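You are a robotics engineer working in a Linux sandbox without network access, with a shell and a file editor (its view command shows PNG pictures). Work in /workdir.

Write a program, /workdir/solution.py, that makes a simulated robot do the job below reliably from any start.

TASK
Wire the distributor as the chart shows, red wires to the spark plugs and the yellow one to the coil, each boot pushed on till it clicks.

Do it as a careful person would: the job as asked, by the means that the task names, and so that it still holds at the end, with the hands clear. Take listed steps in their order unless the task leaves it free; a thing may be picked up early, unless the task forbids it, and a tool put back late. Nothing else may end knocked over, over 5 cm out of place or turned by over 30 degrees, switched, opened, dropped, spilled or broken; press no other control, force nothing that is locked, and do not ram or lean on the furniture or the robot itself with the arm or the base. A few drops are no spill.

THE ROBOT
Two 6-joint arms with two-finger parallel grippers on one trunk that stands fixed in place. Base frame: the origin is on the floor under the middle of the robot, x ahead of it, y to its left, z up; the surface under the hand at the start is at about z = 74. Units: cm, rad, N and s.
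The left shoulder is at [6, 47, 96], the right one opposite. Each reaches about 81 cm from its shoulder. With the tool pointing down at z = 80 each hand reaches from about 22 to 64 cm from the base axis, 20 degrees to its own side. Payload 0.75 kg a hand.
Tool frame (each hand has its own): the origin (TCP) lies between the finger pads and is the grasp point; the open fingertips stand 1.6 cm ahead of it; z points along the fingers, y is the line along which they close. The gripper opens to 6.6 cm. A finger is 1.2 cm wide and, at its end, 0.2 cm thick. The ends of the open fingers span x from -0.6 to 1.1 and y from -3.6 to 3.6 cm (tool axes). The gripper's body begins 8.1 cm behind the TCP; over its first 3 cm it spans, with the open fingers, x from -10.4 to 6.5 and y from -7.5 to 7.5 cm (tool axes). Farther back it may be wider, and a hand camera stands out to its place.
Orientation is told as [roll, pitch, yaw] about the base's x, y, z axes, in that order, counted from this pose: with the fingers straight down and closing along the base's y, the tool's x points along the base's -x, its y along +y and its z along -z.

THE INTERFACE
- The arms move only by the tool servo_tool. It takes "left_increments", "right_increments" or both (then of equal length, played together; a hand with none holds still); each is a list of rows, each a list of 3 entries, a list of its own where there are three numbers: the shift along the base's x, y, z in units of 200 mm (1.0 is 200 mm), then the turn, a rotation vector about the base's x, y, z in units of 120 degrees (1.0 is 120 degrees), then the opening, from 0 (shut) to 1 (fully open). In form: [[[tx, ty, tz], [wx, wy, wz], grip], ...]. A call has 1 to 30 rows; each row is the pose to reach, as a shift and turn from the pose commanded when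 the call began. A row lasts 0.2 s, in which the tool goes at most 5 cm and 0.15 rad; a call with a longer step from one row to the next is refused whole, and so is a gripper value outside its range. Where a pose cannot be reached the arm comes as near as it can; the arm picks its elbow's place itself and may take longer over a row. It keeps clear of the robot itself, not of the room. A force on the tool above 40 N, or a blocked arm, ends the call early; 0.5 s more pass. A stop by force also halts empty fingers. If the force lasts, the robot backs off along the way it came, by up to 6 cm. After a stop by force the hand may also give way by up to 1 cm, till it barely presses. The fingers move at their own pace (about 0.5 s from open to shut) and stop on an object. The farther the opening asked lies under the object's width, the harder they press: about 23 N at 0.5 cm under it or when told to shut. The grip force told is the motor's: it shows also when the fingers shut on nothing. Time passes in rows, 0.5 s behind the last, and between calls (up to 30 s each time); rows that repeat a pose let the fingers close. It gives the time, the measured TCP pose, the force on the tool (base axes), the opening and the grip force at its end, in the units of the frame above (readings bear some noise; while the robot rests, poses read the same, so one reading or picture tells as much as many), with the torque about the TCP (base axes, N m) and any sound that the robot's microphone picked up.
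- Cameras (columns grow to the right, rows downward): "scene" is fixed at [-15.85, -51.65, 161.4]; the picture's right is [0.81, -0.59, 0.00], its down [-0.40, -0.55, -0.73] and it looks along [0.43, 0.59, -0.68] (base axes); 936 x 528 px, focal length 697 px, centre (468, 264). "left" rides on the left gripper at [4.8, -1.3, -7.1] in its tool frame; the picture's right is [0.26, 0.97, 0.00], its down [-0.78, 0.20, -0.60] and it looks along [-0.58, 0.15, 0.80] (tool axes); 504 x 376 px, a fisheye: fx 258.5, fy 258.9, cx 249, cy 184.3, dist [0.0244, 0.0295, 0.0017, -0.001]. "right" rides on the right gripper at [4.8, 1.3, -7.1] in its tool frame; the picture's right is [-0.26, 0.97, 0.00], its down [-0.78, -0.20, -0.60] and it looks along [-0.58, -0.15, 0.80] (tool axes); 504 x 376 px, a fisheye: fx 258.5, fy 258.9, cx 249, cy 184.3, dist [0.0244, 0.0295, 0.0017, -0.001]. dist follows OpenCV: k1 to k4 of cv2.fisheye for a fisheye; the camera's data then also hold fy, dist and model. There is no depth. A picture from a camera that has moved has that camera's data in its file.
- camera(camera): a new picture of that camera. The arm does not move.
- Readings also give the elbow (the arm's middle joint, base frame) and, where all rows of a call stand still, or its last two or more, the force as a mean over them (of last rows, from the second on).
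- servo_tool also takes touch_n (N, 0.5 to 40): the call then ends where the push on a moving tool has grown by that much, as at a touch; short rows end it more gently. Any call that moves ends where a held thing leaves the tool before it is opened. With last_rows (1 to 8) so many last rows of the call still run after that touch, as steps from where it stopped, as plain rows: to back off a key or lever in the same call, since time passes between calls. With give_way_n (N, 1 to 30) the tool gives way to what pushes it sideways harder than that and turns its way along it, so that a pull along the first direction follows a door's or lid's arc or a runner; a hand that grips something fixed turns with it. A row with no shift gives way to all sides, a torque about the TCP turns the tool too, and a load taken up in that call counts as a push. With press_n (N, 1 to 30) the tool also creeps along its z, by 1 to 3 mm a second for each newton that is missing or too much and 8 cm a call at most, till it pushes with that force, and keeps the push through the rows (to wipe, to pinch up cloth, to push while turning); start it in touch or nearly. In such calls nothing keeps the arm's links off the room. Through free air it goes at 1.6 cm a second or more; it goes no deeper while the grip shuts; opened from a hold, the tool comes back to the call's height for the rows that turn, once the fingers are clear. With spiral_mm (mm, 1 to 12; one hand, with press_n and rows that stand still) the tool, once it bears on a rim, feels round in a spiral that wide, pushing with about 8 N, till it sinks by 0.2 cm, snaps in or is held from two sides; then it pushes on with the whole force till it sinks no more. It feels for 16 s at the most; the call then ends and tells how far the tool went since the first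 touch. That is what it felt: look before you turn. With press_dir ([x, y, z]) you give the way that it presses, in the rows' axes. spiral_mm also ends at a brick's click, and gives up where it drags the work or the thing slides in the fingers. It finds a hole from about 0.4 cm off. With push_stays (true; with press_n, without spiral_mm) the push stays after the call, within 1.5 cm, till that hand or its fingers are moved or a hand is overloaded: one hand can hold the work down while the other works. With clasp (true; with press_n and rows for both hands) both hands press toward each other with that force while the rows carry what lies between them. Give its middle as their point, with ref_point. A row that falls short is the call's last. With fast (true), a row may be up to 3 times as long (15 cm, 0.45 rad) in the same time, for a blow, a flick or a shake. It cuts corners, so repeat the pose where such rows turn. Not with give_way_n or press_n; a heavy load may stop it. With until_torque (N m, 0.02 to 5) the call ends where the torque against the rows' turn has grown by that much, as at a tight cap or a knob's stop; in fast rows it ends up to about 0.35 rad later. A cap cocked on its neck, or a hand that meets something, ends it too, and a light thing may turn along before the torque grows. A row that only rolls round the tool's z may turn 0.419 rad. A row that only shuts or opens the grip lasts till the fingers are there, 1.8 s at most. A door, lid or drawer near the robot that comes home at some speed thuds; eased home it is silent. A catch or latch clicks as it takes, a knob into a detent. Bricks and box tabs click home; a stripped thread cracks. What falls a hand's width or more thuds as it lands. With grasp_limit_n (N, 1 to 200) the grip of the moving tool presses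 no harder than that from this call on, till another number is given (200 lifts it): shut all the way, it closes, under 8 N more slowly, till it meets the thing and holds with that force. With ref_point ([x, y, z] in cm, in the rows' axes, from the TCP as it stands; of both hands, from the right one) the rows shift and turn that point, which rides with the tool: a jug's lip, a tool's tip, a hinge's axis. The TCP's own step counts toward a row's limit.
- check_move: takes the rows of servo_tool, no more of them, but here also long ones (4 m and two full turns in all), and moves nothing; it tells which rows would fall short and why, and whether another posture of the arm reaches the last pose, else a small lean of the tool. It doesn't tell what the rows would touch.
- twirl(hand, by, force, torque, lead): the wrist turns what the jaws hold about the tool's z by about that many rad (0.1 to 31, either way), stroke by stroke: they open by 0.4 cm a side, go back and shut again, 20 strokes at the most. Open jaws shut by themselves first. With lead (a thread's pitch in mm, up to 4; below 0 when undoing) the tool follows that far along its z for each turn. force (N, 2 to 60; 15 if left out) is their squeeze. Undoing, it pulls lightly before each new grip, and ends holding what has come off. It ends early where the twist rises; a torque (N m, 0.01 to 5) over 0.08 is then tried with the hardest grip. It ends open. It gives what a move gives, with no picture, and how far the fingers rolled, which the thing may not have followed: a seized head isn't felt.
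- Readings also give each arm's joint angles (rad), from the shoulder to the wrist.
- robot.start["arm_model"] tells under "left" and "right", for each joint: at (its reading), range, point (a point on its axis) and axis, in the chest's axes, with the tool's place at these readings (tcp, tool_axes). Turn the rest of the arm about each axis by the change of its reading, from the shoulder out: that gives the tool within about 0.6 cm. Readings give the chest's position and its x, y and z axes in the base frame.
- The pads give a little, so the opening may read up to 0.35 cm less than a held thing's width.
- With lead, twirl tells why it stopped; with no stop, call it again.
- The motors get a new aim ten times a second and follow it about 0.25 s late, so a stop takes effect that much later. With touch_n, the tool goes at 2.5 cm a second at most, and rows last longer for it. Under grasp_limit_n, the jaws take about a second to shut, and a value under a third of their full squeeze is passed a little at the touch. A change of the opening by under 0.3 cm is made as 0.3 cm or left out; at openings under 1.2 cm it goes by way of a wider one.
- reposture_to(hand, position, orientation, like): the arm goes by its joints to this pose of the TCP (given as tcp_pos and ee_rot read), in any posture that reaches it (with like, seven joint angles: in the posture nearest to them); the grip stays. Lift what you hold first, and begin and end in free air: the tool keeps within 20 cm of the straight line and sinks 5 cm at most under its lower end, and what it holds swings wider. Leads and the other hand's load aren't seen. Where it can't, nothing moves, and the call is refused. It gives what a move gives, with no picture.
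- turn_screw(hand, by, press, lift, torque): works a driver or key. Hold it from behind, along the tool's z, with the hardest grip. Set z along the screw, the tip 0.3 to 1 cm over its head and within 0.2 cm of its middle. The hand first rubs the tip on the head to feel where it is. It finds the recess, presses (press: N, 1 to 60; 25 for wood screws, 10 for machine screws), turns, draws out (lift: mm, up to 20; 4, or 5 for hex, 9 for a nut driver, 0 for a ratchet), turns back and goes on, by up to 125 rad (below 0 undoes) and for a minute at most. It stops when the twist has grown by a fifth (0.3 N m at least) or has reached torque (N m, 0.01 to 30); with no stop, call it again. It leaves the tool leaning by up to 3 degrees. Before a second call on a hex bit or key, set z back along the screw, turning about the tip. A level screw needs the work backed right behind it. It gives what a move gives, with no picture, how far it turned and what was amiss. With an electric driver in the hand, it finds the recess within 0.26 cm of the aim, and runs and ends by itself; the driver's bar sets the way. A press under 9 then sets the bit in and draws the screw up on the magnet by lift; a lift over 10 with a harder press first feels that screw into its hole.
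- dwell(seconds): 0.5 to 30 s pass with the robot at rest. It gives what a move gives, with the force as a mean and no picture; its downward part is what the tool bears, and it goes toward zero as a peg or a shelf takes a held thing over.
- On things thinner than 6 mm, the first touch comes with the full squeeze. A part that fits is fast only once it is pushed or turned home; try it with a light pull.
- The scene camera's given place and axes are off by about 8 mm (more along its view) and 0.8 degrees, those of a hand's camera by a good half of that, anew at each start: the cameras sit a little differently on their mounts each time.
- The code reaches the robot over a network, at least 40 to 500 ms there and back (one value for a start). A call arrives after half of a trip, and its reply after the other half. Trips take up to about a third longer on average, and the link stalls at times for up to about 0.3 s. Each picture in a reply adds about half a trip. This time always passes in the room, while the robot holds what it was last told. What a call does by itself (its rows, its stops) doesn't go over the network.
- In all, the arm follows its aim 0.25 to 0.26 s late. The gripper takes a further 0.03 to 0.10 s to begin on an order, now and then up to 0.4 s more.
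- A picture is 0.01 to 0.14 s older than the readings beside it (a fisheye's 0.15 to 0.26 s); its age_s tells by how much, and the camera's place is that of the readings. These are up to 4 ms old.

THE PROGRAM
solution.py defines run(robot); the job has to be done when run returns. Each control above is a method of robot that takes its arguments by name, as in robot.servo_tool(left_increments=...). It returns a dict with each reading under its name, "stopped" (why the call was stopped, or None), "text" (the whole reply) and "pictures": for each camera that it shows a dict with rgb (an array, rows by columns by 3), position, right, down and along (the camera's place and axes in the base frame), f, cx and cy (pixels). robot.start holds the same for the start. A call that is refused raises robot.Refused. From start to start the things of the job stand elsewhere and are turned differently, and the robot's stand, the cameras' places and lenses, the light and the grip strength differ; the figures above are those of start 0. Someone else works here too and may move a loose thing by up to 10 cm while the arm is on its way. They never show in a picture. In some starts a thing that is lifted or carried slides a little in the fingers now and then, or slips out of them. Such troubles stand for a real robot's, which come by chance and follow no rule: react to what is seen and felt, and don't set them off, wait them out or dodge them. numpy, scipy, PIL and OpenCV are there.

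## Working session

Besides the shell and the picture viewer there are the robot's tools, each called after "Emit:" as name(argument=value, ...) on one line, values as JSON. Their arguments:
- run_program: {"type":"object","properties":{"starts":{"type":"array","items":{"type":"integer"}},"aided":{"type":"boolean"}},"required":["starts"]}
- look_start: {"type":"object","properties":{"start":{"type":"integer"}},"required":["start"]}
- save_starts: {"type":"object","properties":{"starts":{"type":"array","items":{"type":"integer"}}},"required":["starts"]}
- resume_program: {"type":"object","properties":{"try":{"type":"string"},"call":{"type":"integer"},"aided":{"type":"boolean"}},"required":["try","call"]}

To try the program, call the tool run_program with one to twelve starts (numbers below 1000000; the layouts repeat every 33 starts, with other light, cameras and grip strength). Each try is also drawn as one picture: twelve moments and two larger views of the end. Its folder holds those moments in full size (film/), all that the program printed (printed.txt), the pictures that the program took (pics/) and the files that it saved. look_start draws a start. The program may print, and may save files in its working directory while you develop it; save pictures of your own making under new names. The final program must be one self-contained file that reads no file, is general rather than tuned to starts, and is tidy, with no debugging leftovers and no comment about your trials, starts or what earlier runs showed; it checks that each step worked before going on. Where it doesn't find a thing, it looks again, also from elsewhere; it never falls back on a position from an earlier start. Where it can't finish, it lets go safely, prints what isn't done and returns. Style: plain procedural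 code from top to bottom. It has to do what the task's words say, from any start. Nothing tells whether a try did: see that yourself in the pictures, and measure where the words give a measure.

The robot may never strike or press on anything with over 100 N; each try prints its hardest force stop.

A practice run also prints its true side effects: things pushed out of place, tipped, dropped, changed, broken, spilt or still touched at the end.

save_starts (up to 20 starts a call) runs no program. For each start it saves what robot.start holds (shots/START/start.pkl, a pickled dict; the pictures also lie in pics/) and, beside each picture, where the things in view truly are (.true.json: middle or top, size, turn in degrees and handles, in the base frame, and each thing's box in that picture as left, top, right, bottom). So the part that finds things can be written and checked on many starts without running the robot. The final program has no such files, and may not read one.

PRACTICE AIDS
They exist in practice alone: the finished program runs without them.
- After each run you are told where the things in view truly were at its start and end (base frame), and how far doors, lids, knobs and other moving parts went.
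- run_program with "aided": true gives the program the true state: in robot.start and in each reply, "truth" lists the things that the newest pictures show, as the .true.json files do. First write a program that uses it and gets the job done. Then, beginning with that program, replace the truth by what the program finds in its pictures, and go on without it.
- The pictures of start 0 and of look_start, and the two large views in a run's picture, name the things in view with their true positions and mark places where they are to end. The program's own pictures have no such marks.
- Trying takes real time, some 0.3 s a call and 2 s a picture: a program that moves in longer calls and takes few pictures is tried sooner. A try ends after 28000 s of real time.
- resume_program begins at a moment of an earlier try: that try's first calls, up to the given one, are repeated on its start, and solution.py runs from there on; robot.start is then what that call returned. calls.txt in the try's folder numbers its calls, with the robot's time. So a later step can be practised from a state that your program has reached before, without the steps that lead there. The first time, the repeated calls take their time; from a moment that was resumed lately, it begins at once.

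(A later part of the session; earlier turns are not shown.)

```bash
cd /workdir && cat src/p1.py src/p3.py
```

```text
"""Wires the distributor: four red plug wires and the yellow coil wire.

A wire is picked off the table by one boot, which is pushed onto its tower.
The other boot then hangs in the air; it is taken there and pushed onto its
spark plug or the coil.  The outline of the engine in the hand cameras
calibrates the arms and guides each boot onto its post.

Units are cm and rad.  A pose is a 4 x 4 matrix.  A boot's frame has its origin
in the mouth, z toward the cable and x to the side to which the cable falls.
The engine's frame has its origin on the table under the distributor, x toward
the plugs and y toward plug 1.
"""
from itertools import product

import cv2
import numpy as np
from scipy.spatial.transform import Rotation

cv2.setNumThreads(1)

# The wiring chart: colour, tower, where that wire goes, and on which side to look for a wire first.
WIRES = [("red", "tower 3", "plug 3", "left"), ("red", "tower 4", "plug 4", "right"),
         ("yellow", "centre tower", "coil", "right"), ("red", "tower 2", "plug 2", "left"),
         ("red", "tower 1", "plug 1", "left")]

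# ------------------------------------------------------------------ geometry

UP = np.array([0.0, 0.0, 1.0])


def length(v):
    return np.linalg.norm(v, axis=-1)


def unit(v):
    return v / (length(v)[..., None] + 1e-12)


def wrap(angle):
    return (angle + np.pi) % (2 * np.pi) - np.pi


def heading_of(v):
    return np.arctan2(v[..., 1], v[..., 0])


def level(angle):
    return np.stack([np.cos(angle), np.sin(angle), 0 * angle], -1)


def about(axis, angle):
    """Rotation matrices about the x, y or z axis (0, 1, 2)."""
    j, k = (axis + 1) % 3, (axis + 2) % 3
    R = np.zeros(np.shape(angle) + (3, 3))
    R[..., axis, axis] = 1
    R[..., j, j] = R[..., k, k] = np.cos(angle)
    R[..., k, j] = np.sin(angle)
    R[..., j, k] = -np.sin(angle)
    return R


def pose(R, p):
    T = np.zeros(np.broadcast_shapes(np.shape(R)[:-2], np.shape(p)[:-1]) + (4, 4))
    T[..., :3, :3], T[..., :3, 3], T[..., 3, 3] = R, p, 1
    return T


def shift(v):
    return pose(np.eye(3), v)


def invert(T):
    return np.linalg.inv(T)


def place(T, points):
    return points @ np.swapaxes(T[..., :3, :3], -1, -2) + T[..., None, :3, 3]


def nudge(v):
    """The pose for a rotation vector followed by a shift (six numbers)."""
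    v = np.array(v, float)
    return pose(Rotation.from_rotvec(v[..., :3]).as_matrix(), v[..., 3:])


def nudge_of(T):
    return np.concatenate([Rotation.from_matrix(T[..., :3, :3]).as_rotvec(), T[..., :3, 3]], -1)


def boot_pose(middle, axis, bow=(0.36, 0.48, 0.8)):
    axis = unit(axis)
    side = unit(np.cross(axis, bow))
    return pose(np.stack([np.cross(side, axis), side, axis], -1), middle - BOOT_LENGTH / 2 * axis)


def middle_of(boot):
    return boot[..., :3, 3] + BOOT_LENGTH / 2 * boot[..., :3, 2]


def tool_axes(heading, pitch):
    """Fingers swung from straight down toward the heading, the camera below them."""
    return about(2, np.asarray(heading)) @ about(1, np.pi - np.asarray(pitch))


# ---------------------------------------------------------------------- arms

HANDS = ("left", "right")
SIDE = {"left": 1, "right": -1}
JOINTS = [0, 1, 3, 4, 5, 6]
SENSE = {"left": np.array([-1, 1, 1, -1, 1, -1]), "right": np.ones(6)}
UPPER_ARM, FOREARM, HAND, ARM_BEND = 30.585, 30.0, 19.98, 0.1961
JOINT_LOW = np.array([-2.0, -1.6, 0.42, -2.9, 0.2, -2.95])
JOINT_HIGH = np.array([2.0, 1.16, 2.95, 2.9, 2.12, 2.95])
STIFFNESS = 100 * np.array([200, 200, 300, 150, 150, 150])  # N cm/rad
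FRICTION = 1e-3 * np.array([2.1, 5.7, 5.8, 0.9, 3.0, 2.2])
SAG = 1e-3 * np.array([0, 0.48, 0.19, 0.78, 0.38, 0])  # for each cm of lever
LOAD_FRICTION = 1e-3 * np.array([0, 0.27, 0.02, 0.28, 0.03, 0])


def forward(arm, joints):
    a = np.moveaxis(joints, -1, 0)
    upper = about(2, a[0]) @ about(1, a[1] + ARM_BEND)
    fore = about(2, a[0]) @ about(1, a[1] + a[2])
    R = fore @ about(2, a[3]) @ about(1, a[4]) @ about(2, a[5])
    return pose(R, arm["shoulder"] + UPPER_ARM * upper[..., 2] + FOREARM * fore[..., 2] + HAND * R[..., 2])


def inverse(arm, T):
    """Joint angles with the elbow up and the wrist bent forward."""
    wrist = T[..., :3, 3] - HAND * T[..., :3, 2] - arm["shoulder"]
    out, far, azimuth = length(wrist[..., :2]), length(wrist), heading_of(wrist)
    cosine = (UPPER_ARM ** 2 + far ** 2 - FOREARM ** 2) / (2 * UPPER_ARM * far)
    upper = np.arctan2(out, wrist[..., 2]) - np.arccos(np.clip(cosine, -1, 1))
    fore = np.arctan2(out - UPPER_ARM * np.sin(upper), wrist[..., 2] - UPPER_ARM * np.cos(upper))
    W = about(1, -fore) @ about(2, -azimuth) @ T[..., :3, :3]
    return np.stack([azimuth, upper - ARM_BEND, fore - upper + ARM_BEND, heading_of(W[..., 2]),
                     np.arccos(np.clip(W[..., 2, 2], -1, 1)), np.arctan2(W[..., 2, 1], -W[..., 2, 0])], -1)


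def joint_room(joints):
    return np.minimum(joints - JOINT_LOW, JOINT_HIGH - joints).min(-1)


def levers(arm, joints, depth):
    """How fast a point on the tool's axis rises as each joint turns."""
    heights = (forward(arm, joints + 1e-4 * np.eye(7, 6)) @ [0, 0, depth, 1])[:, 2]
    return (heights[:6] - heights[6]) / 1e-4


def slack(arm, joints):
    """Where weight and friction leave each joint against its command, going forward and going back."""
    lever = levers(arm, joints, -HAND / 2)
    return -SAG * lever + np.outer([-1, 1], FRICTION + LOAD_FRICTION * np.abs(lever))


# -------------------------------------------------------------------- shapes

TABLE = 74.0
FINGER = np.array([(-7.0, 2.8, 3.4), (-4.0, 2.05, 2.1), (-1.0, 1.3, 1.0), (1.6, 0.6, 0.25)])  # z, half width, thickness
BOOT_LENGTH = 4.2
BOOT_PROFILE = [(0.0, 0.8), (0.12, 0.9), (2.8, 0.88), (3.5, 0.56), (BOOT_LENGTH, 0.47)]
POSTS = {
    "tower 1": (-2.6, 2.6, 10.8), "tower 2": (-2.6, -2.6, 10.8),
    "tower 3": (2.6, 2.6, 10.8), "tower 4": (2.6, -2.6, 10.8),
    "centre tower": (0.0, 0.0, 12.0), "coil": (-0.5, -12.5, 11.75),
    "plug 1": (11.18, 12.0, 9.4), "plug 2": (11.18, 4.0, 9.4),
    "plug 3": (11.18, -4.0, 9.4), "plug 4": (11.18, -12.0, 9.4),
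}
# log brightness, log red/green and log blue/green of each material; then their spreads
LOOKS = {
    "none": (0, 0, 0, 9, 9, 9),
    "table": (0, 0, 0, 0.5, 0.1, 0.1),
    "wood": (-0.1, 0.27, -0.4, 0.5, 0.1, 0.17),
    "metal": (0, 0.02, -0.03, 0.6, 0.1, 0.12),
    "black": (-1.4, 0, 0, 0.45, 0.18, 0.18),
    "blue": (-0.3, -0.5, 0.5, 0.5, 0.22, 0.2),
    "white": (0.45, 0.02, -0.06, 0.35, 0.1, 0.12),
    "maroon": (-0.5, 0.65, -0.1, 0.5, 0.25, 0.13),
    "brass": (0, 0.22, -0.8, 0.6, 0.17, 0.4),
    "steel": (-0.1, 0, 0, 0.6, 0.13, 0.15),
    "rubber": (-0.3, 0.7, -0.7, 0.8, 0.7, 0.7),
}
MATERIALS = list(LOOKS)
LOOK = np.array(list(LOOKS.values()), np.float32)


def shape_of(cones, boxes=()):
    """Cones are (start, end, radius, radius, material), boxes (low, high, material)."""
    start, end, r0, r1 = (np.array([c[k] for c in cones], float) for k in range(4))
    low, high = (np.array([b[k] for b in boxes], float).reshape(-1, 3) for k in range(2))
    return {"start": start, "axis": unit(end - start), "long": length(end - start), "r0": r0, "r1": r1,
            "low": low, "high": high,
            "material": np.array([MATERIALS.index(part[-1]) for part in [*cones, *boxes]])}


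def column(x, y, profile, material):
    return [((x, y, z0), (x, y, z1), r0, r1, material) for (z0, r0), (z1, r1) in zip(profile, profile[1:])]


def peg(x, y, z0, z1, radius, material):
    return column(x, y, [(z0, radius), (z1, radius)], material)


def engine_shape():
    boxes = [((-6.15, -17.87, 0), (21.34, 17.87, 1.95), "wood"),
             ((8.37, -16.6, 1.95), (20.83, 16.6, 7.83), "metal"),
             ((14.64, -16.25, 7.83), (20.55, 16.25, 8.42), "black"),
             ((15.95, -14.72, 8.42), (19.37, 14.72, 11.9), "blue"),
             ((14.95, -14.72, 8.72), (20.37, 14.72, 10.9), "blue"),
             ((15.95, -15.72, 8.72), (19.37, 15.72, 10.9), "blue"),
             ((-4.28, -0.1, 10.04), (-2.65, 1.53, 10.06), "white")]
    cones = [((0, 5.85, 5.1), (0, 7.0, 5.1), 1.71, 1.71, "brass")]
    for x, y in ((15.95, -14.72), (19.37, 14.72)):
        cones += [((x, -14.72, 10.9), (x, 14.72, 10.9), 1, 1, "blue"),
                  ((15.95, y, 10.9), (19.37, y, 10.9), 1, 1, "blue")]
        cones += peg(x, y, 8.72, 10.9, 1, "blue") + peg(x, -y, 8.72, 10.9, 1, "blue")
    cones += peg(17.7, 8.03, 11.9, 12.63, 1.57, "black")
    cones += column(0, 0, [(1.95, 2), (5, 2), (5.01, 3.3), (7, 4.8)], "steel")
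    cones += column(0, 0, [(7, 4.95), (7.8, 4.98), (10.04, 4.62)], "maroon")
    cones += peg(-0.5, -12.5, 1.95, 9.93, 2.66, "black") + peg(-0.5, -12.5, 2.93, 4.8, 2.76, "steel")
    cones += peg(-0.5, -12.5, 9.93, 10.35, 2.46, "maroon")
    for name, (x, y, z) in POSTS.items():
        plug = name.startswith("plug")
        cones += peg(x, y, 7.83, z, 0.81, "steel") if plug else peg(x, y, 10.04, z, 0.87, "maroon")
        cones += column(x, y, [(z, 0.52), (z + 1.05, 0.52), (z + 1.48, 0.27)], "white" if plug else "maroon")
        cones += peg(x, y, z + 1.48, z + 2, 0.27, "brass")
        if plug:
            boxes.append(((9.23, y + 1.55, 7.83), (11.36, y + 3.69, 7.85), "white"))
            cones.append(((8.34, y, 4.62), (8.37, y, 4.62), 1.46, 1.46, "black"))
    return shape_of(cones, boxes)


ENGINE = engine_shape()
BOOT = shape_of(column(0, 0, BOOT_PROFILE, "rubber"))


# ----------------------------------------------------------------- clearance

# Upright prisms: middle x and y, half sizes, rounding, height over the table.
FIXTURES = [(7.6, 0, 13.75, 17.9, 0, 1.95), (14.6, 0, 6.25, 16.6, 0, 7.85), (17.65, 0, 2.5, 15.7, 0.4, 11.9),
            (17.7, 8, 0, 0, 1.6, 12.65), (0, 0, 0, 0, 5, 10.05), (0, 6, 1.5, 0.8, 0.2, 6.8),
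            (-0.5, -12.5, 0, 0, 2.75, 10.35), (40, 32, 13, 32, 0, 29), (0, 90, 90, 30, 0, 90)]
ROBOT_STAND = [(-20, 0, 38, 80, 0, 10), (6, 47, 0, 0, 10.5, 16), (6, -47, 0, 0, 10.5, 16)]
FULL_WIDTH = 6.6
HANG = 23  # how far from its post a wire's free boot hangs
HANGING = np.array([(3, 7.5), (8, 7), (13, 5), (18, 1), (HANG, -4)])  # that cable: how far out, how far up


def prism_distance(points, prisms):
    prisms = np.array(prisms, np.float32)
    x, y, z = np.moveaxis(points.astype(np.float32), -1, 0)[..., None]
    dx, dy = np.abs(x - prisms[:, 0]) - prisms[:, 2], np.abs(y - prisms[:, 1]) - prisms[:, 3]
    side = np.hypot(np.maximum(dx, 0), np.maximum(dy, 0)) + np.minimum(np.maximum(dx, dy), 0) - prisms[:, 4]
    top = z - prisms[:, 5]
    return (np.hypot(np.maximum(side, 0), np.maximum(top, 0)) + np.minimum(np.maximum(side, top), 0)).min(-1)


def solids(job, without=None):
    """Prisms for the engine, the chart, the wall, the posts and the boots on them."""
    prisms = list(FIXTURES)
    for name, (x, y, z) in POSTS.items():
        if name in job["seated"] and name != without:
            prisms += [(x, y, 0, 0, 0.9, z + 3.3), (x, y, 0, 0, 0.45, z + 6)]
        elif name != without:
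            prisms += [(x, y, 0, 0, 0.87, z), (x, y, 0, 0, 0.45, z + 2)]
    return prisms


def cables(job, without=None):
    """Prisms under the arches that the cables of the seated boots make."""
    points = [(0, 0, 0)]
    for _, *ends, _ in WIRES:
        on = [post for post in ends if post in job["seated"] and without not in ends]
        if len(on) == 2:
            a, b = np.array([POSTS[post] for post in on])
            points += [a + (b - a) * part + rise * UP for part, rise in ((0.1, 10), (0.35, 13), (0.65, 13), (0.9, 10))]
        elif on:
            out = level(job["seated"][on[0]])
            points += [POSTS[on[0]] + far * out + rise * UP for far, rise in HANGING[:-1]]
    return [(x, y, 0, 0, 0.8, z) for x, y, z in points]


def dangling(boot):
    """Points of the cable that hangs from a boot in the air."""
    out = level(heading_of(boot[..., :3, 2] + 0.23 * boot[..., :3, 0]))[..., None, :]
    far, rise = HANGING.T[..., None]
    droop = 0.6 * far * np.arccos(np.clip(boot[..., 2, 2], -1, 1))[..., None, None]
    return boot[..., None, :3, 3] + far * out + (rise - droop) * UP


def hand_balls(hand, width, held=None):
    """Balls (x, y, z, radius) that cover the gripper and the boot that it holds."""
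    balls = [(x, y, -9.8, 2.8) for x in (-1.7, 1.7) for y in (-6, -2, 2, 6)]
    balls += [(5.5, -1.5 * SIDE[hand], -8.1, 2.2), (-8.2, 0, -12.4, 4), (-3, 0, -14, 5), (0, 0, -20, 5.5)]
    for z in (1.4, 0.5, -0.8, -2.4, -4.2, -6.2):
        half, radius = np.interp(z, FINGER[:, 0], FINGER[:, 1]), np.interp(z, FINGER[:, 0], FINGER[:, 2]) / 2
        balls += [(0.2 + x * (half - radius), y * (width / 2 + radius), z, radius) for x in (-1, 1) for y in (-1, 1)]
    if held is not None:
        balls += [(*(held @ [0, 0, z, 1])[:3], 0.9) for z in (0.6, 2, 3.4)]
    return np.array(balls)


def clearance(job, poses, balls, prisms):
    """The gap between the hand at each pose and the prisms, the table or the robot's stand."""
    to_engine, flat, gaps = invert(engine_pose(job["values"])), poses.reshape(-1, 4, 4), []
    for first in range(0, len(flat), 200):
        points = place(flat[first:first + 200], balls[:, :3])
        local = place(to_engine, points)
        gap = np.minimum(prism_distance(local, prisms), prism_distance(points - TABLE * UP, ROBOT_STAND))
        gaps.append((np.minimum(gap, local[..., 2]) - balls[:, 3]).min(-1))
    return np.concatenate(gaps).reshape(poses.shape[:-2])


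# -------------------------------------------------------------------- motion

GAZE = 0.25


def tool_pose(job, hand, joints=None):
    """Where the tool truly is at these joint readings."""
    arm = job[hand]
    return forward(arm, (arm["joints"] if joints is None else joints) + joint_error(job["values"], hand))


def joints_for(job, hand, T):
    return inverse(job[hand], T) - joint_error(job["values"], hand)


def listen(job, reply):
    """Counts the pops of boots that come off."""
    job["pops"] += sum(line.count("pop") for line in reply["text"].splitlines() if line.startswith("heard"))
    return reply


def command(job, hand, aims, grip=None):
    """Sends commanded joint angles as rows; returns the reply, with whether they were all played."""
    arm = job[hand]
    arm["grip"] = arm["grip"] if grip is None else grip
    origin, poses = forward(arm, arm["aim"]), forward(arm, np.array(aims))
    turns = Rotation.from_matrix(poses[:, :3, :3] @ origin[:3, :3].T).as_rotvec() / np.radians(120)
    steps = (poses[:, :3, 3] - origin[:3, 3]) / 20
    rows = [[step, turn, arm["grip"]] for step, turn in zip(steps.tolist(), turns.tolist())]
    reply = listen(job, job["robot"].servo_tool(**{hand + "_increments": rows}))
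    R = Rotation.from_euler("xyz", reply[hand + "_ee_rot"]).as_matrix() * [-1, 1, -1]
    arm["joints"], arm["width"] = inverse(arm, pose(R, reply[hand + "_tcp_pos"])), reply[hand + "_width"]
    played = not reply["stopped"] and "out of reach" not in reply["text"]
    if played:
        arm["aim"] = aims[-1]
    elif "the commanded pose is now the measured one" in reply["text"]:
        arm["aim"] = arm["joints"]
    else:
        arm["aim"] = arm["joints"] - slack(arm, arm["joints"]).mean(0)
    note("  cmd", hand, len(rows), "t", reply["t"], "F", reply[hand + "_contact_force"], "w", arm["width"], reply["stopped"], "snap" * ("snap" in reply["text"]))  # dev
    return dict(reply, played=played)


def follow(job, hand, knots, grip=None, pace=1.0):
    """Moves along straight lines in joint space, making up for friction; returns whether it came to the end."""
    arm = job[hand]
    knots = np.vstack([arm["joints"], knots])
    fine = np.linspace(0, len(knots) - 1, 20 * len(knots))
    path = np.transpose([np.interp(fine, np.arange(len(knots)), joint) for joint in knots.T])
    poses = forward(arm, path)
    steps = nudge_of(invert(poses[:-1]) @ poses[1:])
    rows = np.max([length(steps[:, :3]) / 0.1, length(steps[:, 3:]) / 3.2, length(np.diff(path, axis=0)) / 0.17], 0)
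    rows = np.r_[0, np.cumsum(rows)] / pace
    ticks = np.arange(np.ceil(rows[-1] + min(3, 2.5 * np.sqrt(rows[-1])) + 0.01)) + 0.5
    done = np.r_[0, np.cumsum(np.minimum(np.minimum(ticks / 2, ticks[::-1] / 4), 1))]
    path = np.transpose([np.interp(done / done[-1] * rows[-1], rows, joint) for joint in path.T])
    aims, lag = [], arm["joints"] - arm["aim"]
    for before, joints in zip(path, path[1:]):
        lag = np.clip(lag - np.clip(25 * (joints - before), -0.02, 0.02), *slack(arm, joints))
        aims.append(joints - lag)
    aims += [aims[-1]] * (1 + (len(aims) > 6))
    for first in range(0, len(aims), 30):
        if not command(job, hand, aims[first:first + 30], grip)["played"]:
            return False
    note("   miss", forward(arm, arm["joints"])[:3, 3] - forward(arm, knots[-1])[:3, 3], "mrad", np.round(1e3 * (arm["joints"] - knots[-1])), "moved", np.round(1e3 * (knots[-1] - knots[0])), "at", knots[-1])  # dev
    arm["aim"] = arm["aim"] + 0.5 * (arm["joints"] - knots[-1])
    return True


def slide(job, hand, goal, pace):
    """Moves the tool to a pose along a straight line."""
    here = tool_pose(job, hand)
    step = nudge_of(invert(here) @ goal)
    parts = np.linspace(0, 1, 2 + int(length(step[3:]) / 1.5))[1:, None]
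    return follow(job, hand, joints_for(job, hand, here @ nudge(parts * step)), pace=pace)


def travel(job, hand, goal, held=None, anchor=None):
    """Takes the open hand, or the boot that it holds, to a pose by a clear way: straight, or up and over.

    The anchor is the post on which the held boot's wire already sits.
    """
    arm = job[hand]
    here, lifts = tool_pose(job, hand), grid([0, 5, 11, 18], [0, 4, 10, 18], [0, 1])
    ends = np.stack([shift(lifts[:, :1] * UP) @ here, shift(lifts[:, 1:2] * UP) @ goal], 1)
    knots = joints_for(job, hand, ends)
    middle = tool_pose(job, hand, knots.mean(1))
    middle[:, :3, 3] = ends[:, :, :3, 3].mean(1) + 3 * UP
    middle = np.where(lifts[:, 2:] > 0, joints_for(job, hand, middle), knots.mean(1))
    knots = np.stack(np.broadcast_arrays(arm["joints"], knots[:, 0], middle, knots[:, 1], joints_for(job, hand, goal)), 1)
    parts = np.linspace(0, 1, 8)[1:, None]
    paths = (knots[:, :-1, None] + parts * np.diff(knots, axis=1)[:, :, None]).reshape(len(knots), -1, 6)
    poses, balls = tool_pose(job, hand, paths), hand_balls(hand, FULL_WIDTH if held is None else 2, held)
    cost = length(np.diff(poses[..., :3, 3], axis=1)).sum(1) + 8 * length(np.diff(knots, axis=1)).sum(1)
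    cost += 300 * np.maximum(-joint_room(paths[:, 7:]).min(1), 0)
    apart = [length(place(poses, balls[:, :3]) - place(end, balls[:, :3])).min(-1) for end in (here, goal)]
    for prisms, margin, weight in ((solids(job), 4, 1), (cables(job, anchor), 6, 0.5)):
        first, last = clearance(job, np.stack([here, goal]), balls, prisms)
        wanted = np.minimum(margin, np.minimum(first + 0.4 * apart[0], last + 0.4 * apart[1]))
        lack = np.maximum(wanted - clearance(job, poses, balls, prisms), 0)
        cost += weight * (20 * lack.max(1) + 3 * (lack ** 2).sum(1))
    if anchor in job["seated"]:
        tail = [0, 0, BOOT_LENGTH + 2, 1]
        taut = length(poses @ held @ tail - post_pose(job, anchor) @ tail).max(1)
        cost += 10 * np.maximum(taut - 20, 0) ** 1.5
    elif held is not None:
        points = place(invert(engine_pose(job["values"])), dangling(poses @ held))
        snag = np.maximum(3 - prism_distance(np.maximum(points, [-99, -99, 0.5]), solids(job) + cables(job)), 0).max(-1)
        cost += (snag[:, 1:] * length(np.diff(points[..., -1, :], axis=1))).sum(1)
    note("  route", lifts[cost.argmin()], "cost %.0f cable lack %.1f" % (cost.min(), lack[cost.argmin()].max()))  # dev
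    return follow(job, hand, knots[cost.argmin(), 1:], *((1.0, 1.0) if held is None else (0.0, 0.7)))


def look(job, camera):
    """A new view, with the camera's pose as the calibration has it."""
    view = view_of(job, camera, listen(job, job["robot"].camera(camera=camera))["pictures"][camera])
    view["tracked"] = calibrate(job, view)
    view["pose"] = camera_pose(job, view, job["values"])
    record(job, view)  # dev
    return view


def gazing(job, hand, target, distance, heading, pitch, spin=0.0):
    """Tool poses from which the camera sees a target ahead of the fingertips."""
    R = tool_axes(heading, pitch) @ about(2, np.asarray(spin)) @ about(1, np.asarray(GAZE))
    eye = target - np.asarray(distance)[..., None] * tool_axes(heading, pitch)[..., 2]
    return pose(R, eye - R @ job[hand]["mount"][:3, 3])
```

```bash
cd /workdir && cat src/p4.py src/p5.py
```

```text
# --------------------------------------------------------------------- boots

BOOT_RADIUS = 0.9
TILTS = np.radians([0, 22, 40, 56])
YELLOW_PARTS = np.array([(0, 6.4, 5.1), (-0.5, -12.5, 7.0)])  # the vacuum unit and the coil's label


def stencil(tilt):
    """Points just inside (weight > 0) and outside the silhouette of a boot tilted toward the eye."""
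    canvas = np.zeros((81, 201), np.uint8)
    for z in np.arange(0, BOOT_LENGTH + 1.2, 0.05):
        radius = 20 * np.interp(z, *np.transpose(BOOT_PROFILE), right=0.3)
        middle = (round(100 + 20 * (z - BOOT_LENGTH / 2) * np.cos(tilt)), 40)
        cv2.ellipse(canvas, middle, (round(radius * np.sin(tilt)), round(radius)), 0, 0, 360, 1, -1)
    depth = cv2.distanceTransform(canvas, cv2.DIST_L2, 5) - cv2.distanceTransform(1 - canvas, cv2.DIST_L2, 5)
    cells = grid(np.arange(2, 200, 7), np.arange(4, 80, 6))
    points, depth = (cells - [100, 40]) / 20, depth[cells[:, 1], cells[:, 0]] / 20
    inner = depth > 0.12
    outer = (depth < -0.15) & (depth > -0.6) & (points[:, 0] < (BOOT_LENGTH / 2 + 0.8) * np.cos(tilt))
    return points[inner | outer], (inner / inner.sum() - outer / outer.sum())[inner | outer]


STENCILS = [stencil(tilt) for tilt in TILTS]


def coverage(view, colour):
    """1 where the picture has a wire's colour, 0 where it has not."""
    return np.clip((view[colour] - 0.42) / 0.45, 0, 1)


def best_stencil(view, cover, ray, distance):
    """The silhouette that suits a blob best: its score, middle, direction and tilt."""
    right = unit(np.cross([0, 1, 0], ray))
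    turn, offset, scale = grid(np.arange(0, 2 * np.pi, 0.2), [0, 0.45, 0.9, 1.35], [0.87, 1, 1.13]).T[..., None]
    along = np.cos(turn) * right + np.sin(turn) * np.cross(ray, right)
    axes = np.stack([along, np.cross(ray, along)], 1)
    best = (-1,)
    for tilt, (points, weights) in zip(TILTS, STENCILS):
        middles = scale * distance * ray + offset * np.cos(tilt) * along
        pixels = project(view, middles[:, None] + points @ axes)
        scores = np.where(inside(view, pixels), sample(cover, pixels), 0.5) @ weights
        if scores.max() > best[0]:
            best = scores.max(), middles[scores.argmax()], along[scores.argmax()], tilt
    return best


def fit_boot(view, colour, guess, turn=0.25, spread=0.5):
    """Fits a boot to its edges, from a pose in the camera's frame; returns a sighting or None.

    A sighting has the boot's middle and axis as its state, and their covariance.
    """
    def slopes(T):
        return np.block([[np.cross(np.eye(3), middle_of(T) - T[:3, 3]).T @ T[:3, :3], T[:3, :3]],
                         [np.cross(np.eye(3), T[:3, 2]).T @ T[:3, :3], np.zeros((3, 3))]])

    distance, ray = length(middle_of(guess)), unit(middle_of(guess))
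    pixel, deep = distance / view["f"], guess[:3, :3].T @ ray
    about_middle = np.eye(6)
    about_middle[3, 1], about_middle[4, 0] = -BOOT_LENGTH / 2, BOOT_LENGTH / 2
    prior = np.diag([turn, turn, 0.001, spread, spread, spread]) ** 2
    prior[3:, 3:] += np.outer(deep, deep) * (0.1 * spread * distance) ** 2
    reaches = [r for r in (14, 10, 7, 5) if r < spread / pixel] + [4, 3, 2, 2]
    change, doubt, met, sought = align(BOOT, [view], [guess], about_middle @ prior @ about_middle.T, reaches, colour)
    if met[0] < max(10, 0.4 * sought[0]):
        return None
    T, ray = view["pose"] @ guess @ nudge(change), view["pose"][:3, :3] @ ray
    doubt = slopes(T) @ doubt @ slopes(T).T + np.diag([0.1, 0.1, 0.1, 0.03, 0.03, 0.03]) ** 2
    doubt += np.kron(np.diag([0.35 * pixel * distance, 0.1 + pixel]) ** 2, np.outer(ray, ray))
    return {"state": np.r_[middle_of(T), T[:3, 2]], "doubt": doubt, "fit": met[0] / sought[0],
            "view": view, "colour": colour}


def sightings(job, view, colour):
    """For each blob that looks like a boot, what it may be: tilted toward the eye or away."""
    cover = coverage(view, colour)
    depth = cv2.distanceTransform(np.uint8(cover > 0.6), cv2.DIST_L2, 5)
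    depth[view["fingers"] > 0] = 0
    eye, found = view["pose"][:3, 3], []
    for _ in range(60):
        radius, pixel = depth.max(), np.array(np.unravel_index(depth.argmax(), depth.shape)[::-1])
        if radius < 4:
            break
        cv2.circle(depth, pixel.tolist(), int(2 * radius), 0, -1)
        rays = sight(view, pixel + radius * np.array([[0, 0], [1, 0], [0, 1]]))
        distance, way = BOOT_RADIUS / length(rays[1:] - rays[0]).mean(), view["pose"][:3, :3] @ rays[0]
        if (eye + 0.75 * distance * way)[2] < TABLE or not 6 < distance < 48:
            continue
        parts = place(engine_pose(job["values"]), YELLOW_PARTS) - eye
        if colour == "yellow" and length(np.cross(parts, way)).min() < 3.2:
            continue
        score, middle, along, tilt = best_stencil(view, cover, rays[0], distance)
        if score < 0.68:
            continue
        axes = [np.cos(t) * along + np.sin(t) * rays[0] for t in (tilt + 0.1, -tilt - 0.1)]
        fits = [s for s in (fit_boot(view, colour, boot_pose(middle, axis)) for axis in axes) if s]
        fits = [dict(s, score=score) for s in fits if possible(job, s)]
        if fits and all(length(unit(fits[0]["state"][:3] - eye) - unit(other[0]["state"][:3] - eye)) * distance > 1
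                        for other in found):
            found.append(sorted(fits, key=lambda s: -s["fit"]))
    return found


def possible(job, boot):
    """Whether a boot could be there: over the table and outside the engine."""
    middle, give = boot["state"][:3], 2.5 * np.sqrt(np.trace(boot["doubt"][:3, :3]))
    local = place(invert(engine_pose(job["values"])), middle[None])
    return middle[2] > TABLE + 0.9 - give and prism_distance(local, FIXTURES)[0] > 0.7 - min(give, 1)


def corrected(boot, rows, values, noise):
    """A sighting with a measurement of some rows of its state added, and that one's surprise."""
    miss, weight = values - boot["state"][rows], np.linalg.inv(boot["doubt"][np.ix_(rows, rows)] + noise)
    gain = boot["doubt"][:, rows] @ weight
    doubt = boot["doubt"] - gain @ boot["doubt"][rows]
    return dict(boot, state=boot["state"] + gain @ miss, doubt=doubt), miss @ weight @ miss


def merged(new, old):
    noise = old["doubt"] + np.diag([0.25, 0.25, 0.25, 0.05, 0.05, 0.05]) ** 2
    return corrected(new, list(range(6)), old["state"], noise)


def laid_down(boot):
    """The sighting as a boot that lies on the table, and how surprising that is."""
    return corrected(boot, [2, 5], np.array([TABLE + BOOT_RADIUS, 0]), np.diag([0.3, 0.04]) ** 2)


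def trace_cable(boot, reach):
    """Points of the cable that leaves a lying boot, as far as it can be followed."""
    view = boot["view"]
    cover, to_camera = np.clip(view[boot["colour"]], 0, 1), invert(view["pose"])
    point, heading = boot["state"][:3] + 2.3 * boot["state"][3:], heading_of(boot["state"][3:])
    points, bends = [point], np.linspace(-0.45, 0.45, 13)
    for step in range(reach):
        point = np.r_[point[:2], TABLE + max(0.35, 0.8 - 0.1 * step)]
        ahead = point + level(heading + bends)[:, None] * np.linspace(0.4, 2.4, 6)[:, None]
        scores = sample(cover, project(view, place(to_camera, ahead))).mean(1) - 0.3 * bends ** 2
        if scores.max() < 0.25:
            break
        heading += bends[scores.argmax()]
        point = point + level(heading)
        points.append(point)
    return np.array(points)


# ------------------------------------------------------------------ planning

SPINS = np.radians(np.arange(0, 360, 10))
READY_WIDTH, HOLD_WIDTH, RELEASE_WIDTH = 3.4, 1.6, 2.9
GRIP_SPOT = 1.45  # from the boot's mouth
SQUEEZES = [(0, 0), (0, -0.45), (0, 0.45), (-0.24, 0), (0.24, 0), (-0.47, 0), (0.47, 0)]  # skew and offset
STANDOFF = 6.0
GOOD_ENOUGH, OUT_OF_QUESTION = 13, 45


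def backed(T, distance):
    return T @ shift([0, 0, -distance])


def strain(joints):
    """The cost of working near a joint's limit, or with the elbow or wrist nearly straight."""
    return (150 * np.maximum(0.1 - joint_room(joints), 0) + 6 * np.maximum(0.85 - joints[..., 2], 0)
            + 6 * np.maximum(0.45 - joints[..., 4], 0))


def seat_costs(job, hand, held, step):
    """The cost of seating held boots, and the joint angles, for each spin about the post."""
    post = step["post"]
    tools = post_pose(job, post) @ pose(about(2, SPINS), 0 * UP) @ invert(held)[..., None, :, :]
    joints, balls = joints_for(job, hand, shift(4 * UP) @ tools), hand_balls(hand, RELEASE_WIDTH)
    gap = clearance(job, np.stack([tools, backed(tools, 2)]), balls, solids(job, post)).min(0)
    gap = np.minimum(gap, clearance(job, tools, hand_balls(hand, HOLD_WIDTH)[12:], solids(job, post)))
    cost = strain(joints) + strain(joints_for(job, hand, tools))
    cost += 1.5 * np.maximum(1 - clearance(job, tools, balls, cables(job, post)), 0)
    return cost + 3 * np.maximum(1.2 - gap, 0) ** 2 + 60 * np.maximum(0.25 - gap, 0), joints


def twist_costs(job, hand, step, start, end):
    """The cost of carrying a second end between joint angles: it should neither twist its cable nor cross it."""
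    path = start[..., None, :] + np.linspace(0, 1, 6)[:, None] * (end - start)[..., None, :]
    across = np.unwrap(heading_of(forward(job[hand], path)[..., :3, 1])) - job["values"][3]
    hangs = job["seated"][step["other"]]
    swing = wrap(heading_of(np.subtract(POSTS[step["post"]], POSTS[step["other"]])) - hangs)
    turn, first = across[..., -1] - across[..., 0], wrap(across[..., 0] + np.pi / 2 - hangs)
    off_rear = np.maximum(np.abs(first), np.abs(first + turn - swing))
    return ((turn - 2 * swing) / 1.2) ** 2 + 10 * np.maximum(off_rear - 2.1, 0)


def resting_pose(boot):
    return boot_pose(*np.split((laid_down(boot)[0] if boot["lies"] else boot)["state"], 2), boot["bow"])


def misgivings(job, boot, step):
    """The cost of taking a boot for a step; it is high if it may be none, or belong to another wire."""
    middle, axis = np.split(boot["state"], 2)
    cost = 40 * max(0.8 - boot["fit"], 0) + 15 * sum(length(middle - point) < 3 for point in job["shunned"])
    if step["other"] not in job["seated"]:
        half_done = any(colour == step["colour"] and (tower in job["seated"]) != (end in job["seated"])
                        for colour, tower, end, _ in WIRES)
        return cost + 0.1 * abs(middle[1] - job["values"][1]) + 100 * (half_done and not boot["lies"])
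    reach = middle_of(post_pose(job, step["other"])) - middle
    cost += 10 * max(length(reach) - 29 - 1.5 * np.sqrt(boot["doubt"][2, 2]), 0) + 100 * boot["lies"]
    return cost + 3 * max(TABLE + 5 - middle[2], 0) + 6 * (1 - unit(reach[:2]) @ unit(axis[:2]))


def hold(slant, depth, skew, aside):
    """A boot between the fingers: at a slant to them, near their tips, out of square and off centre."""
    spot = np.stack(np.broadcast_arrays(0.2, aside, depth), -1)
    return pose(about(1, slant + np.pi) @ about(0, skew), spot) @ shift(-GRIP_SPOT * UP)


def plan_grasp(job, hand, boot, step):
    """The best grasp from which a boot can be seated: its cost, and the pose in the hand before and after."""
    slant, depth = grid(np.radians([40, 47, 55, 63]), [0.3, 0.7, 1.02]).T[..., None]
    skew, aside = np.transpose(SQUEEZES if boot["lies"] else SQUEEZES[:1])
    spins = pose(about(2, SPINS), 0 * UP)
    before, after = (hold(slant, depth, k * skew, k * aside)[:, :, None] @ spins for k in (1, 0))
    tools = resting_pose(boot) @ invert(before)
    sunk = shift(boot["lies"] * (job["values"][2] + BOOT_RADIUS - middle_of(resting_pose(boot))[2]) * UP)
    joints = joints_for(job, hand, backed(tools, STANDOFF))
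    cost = strain(joints) + strain(joints_for(job, hand, tools)) + 0.1 * length(joints - job[hand]["joints"])
    cost += (depth + 3 * np.abs(slant - 0.85) + 6 * np.abs(skew) + 8 * np.abs(aside))[..., None]
    seating, there = seat_costs(job, hand, after[:, 0, 0], step)
    start, end = joints[..., None, :], there[:, None, None]
    if step["other"] in job["seated"]:
        cable = twist_costs(job, hand, step, start, end)
    else:
        cable = step["hang"][np.add.outer(*2 * [range(len(SPINS))]) % len(SPINS)]
    cost += (seating[:, None, None] + cable + 0.3 * length(end - start)).min(-1)
    for failed in job["failed"]:
        alike = np.einsum("...ij,ij", tools[..., :3, :3], failed[:3, :3]) > 2.85
        cost += (length(tools[..., :3, 3] - failed[:3, 3]) < 2.5) * (2 + 6 * alike)
    fair = cost <= max(OUT_OF_QUESTION, cost.min())
    tools, cost = tools[fair], cost[fair]
    gap = clearance(job, sunk @ np.stack([tools, backed(tools, 3)]), hand_balls(hand, READY_WIDTH), solids(job)).min(0)
    cost += 2 * np.maximum(0.8 - gap, 0) + 80 * np.maximum(0.1 - gap, 0)
    cost += 4 * np.maximum(1 - clearance(job, tools, hand_balls(hand, FULL_WIDTH)[:12], solids(job)), 0)
    if boot["lies"]:
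        tips = place(invert(boot["view"]["pose"]) @ tools, grid([-0.5, 0.2, 0.9], [-2.1, -1.6, 1.6, 2.1], [1.4]))
        pixels = project(boot["view"], tips)
        cost += 12 * sum(sample(coverage(boot["view"], colour), pixels).mean(-1) for colour in ("red", "yellow"))
    best = cost.argmin()
    k = np.argwhere(fair)[best]; note("  plan", hand, boot["state"], "cost %.1f slant %.0f depth %.1f skew %.0f aside %.1f roll %d gap %.2f" % (cost[best], np.degrees(slant[k[0], 0]), depth[k[0], 0], np.degrees(skew[k[1]]), aside[k[1]], k[2] * 10, gap[best]))  # dev
    return cost[best], before[fair][best], after[fair][best]


def hands_for(point):
    return [hand for hand in HANDS if SIDE[hand] * point[1] > -20]


def hang_costs(job, step):
    """For each spin of a first end, the cost of what follows: the wire should hang clear, and be easy to finish."""
    post, other, costs = step["post"], step["other"], []
    across = heading_of(np.subtract(POSTS[other], POSTS[post]))
    for spin in SPINS[::2]:
        cable = dangling(post_pose(job, post) @ pose(about(2, spin), 0 * UP))
        local = place(invert(engine_pose(job["values"])), cable)
        gaps = np.minimum(prism_distance(local, solids(job, post) + cables(job)),
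                          prism_distance(cable - TABLE * UP, ROBOT_STAND))
        cost = 3 * np.maximum([1, 2, 2, 2, 4] - gaps, 0).sum() + wrap(across - spin) ** 2
        if cost < 25:
            boot = {"state": np.r_[cable[-1], 0.87 * UP - 0.5 * level(spin)], "lies": False, "bow": -UP}
            supposed = dict(job, seated={**job["seated"], post: spin}, failed=[])
            second = dict(step, post=other, other=post)
            cost += min(plan_grasp(supposed, hand, boot, second)[0] for hand in hands_for(cable[-1]))
        costs.append(min(cost, 25))
    weights = np.exp(-0.5 * (wrap(SPINS[:, None] - SPINS[::2]) / 0.22) ** 2)
    return weights @ costs / weights.sum(1)
```

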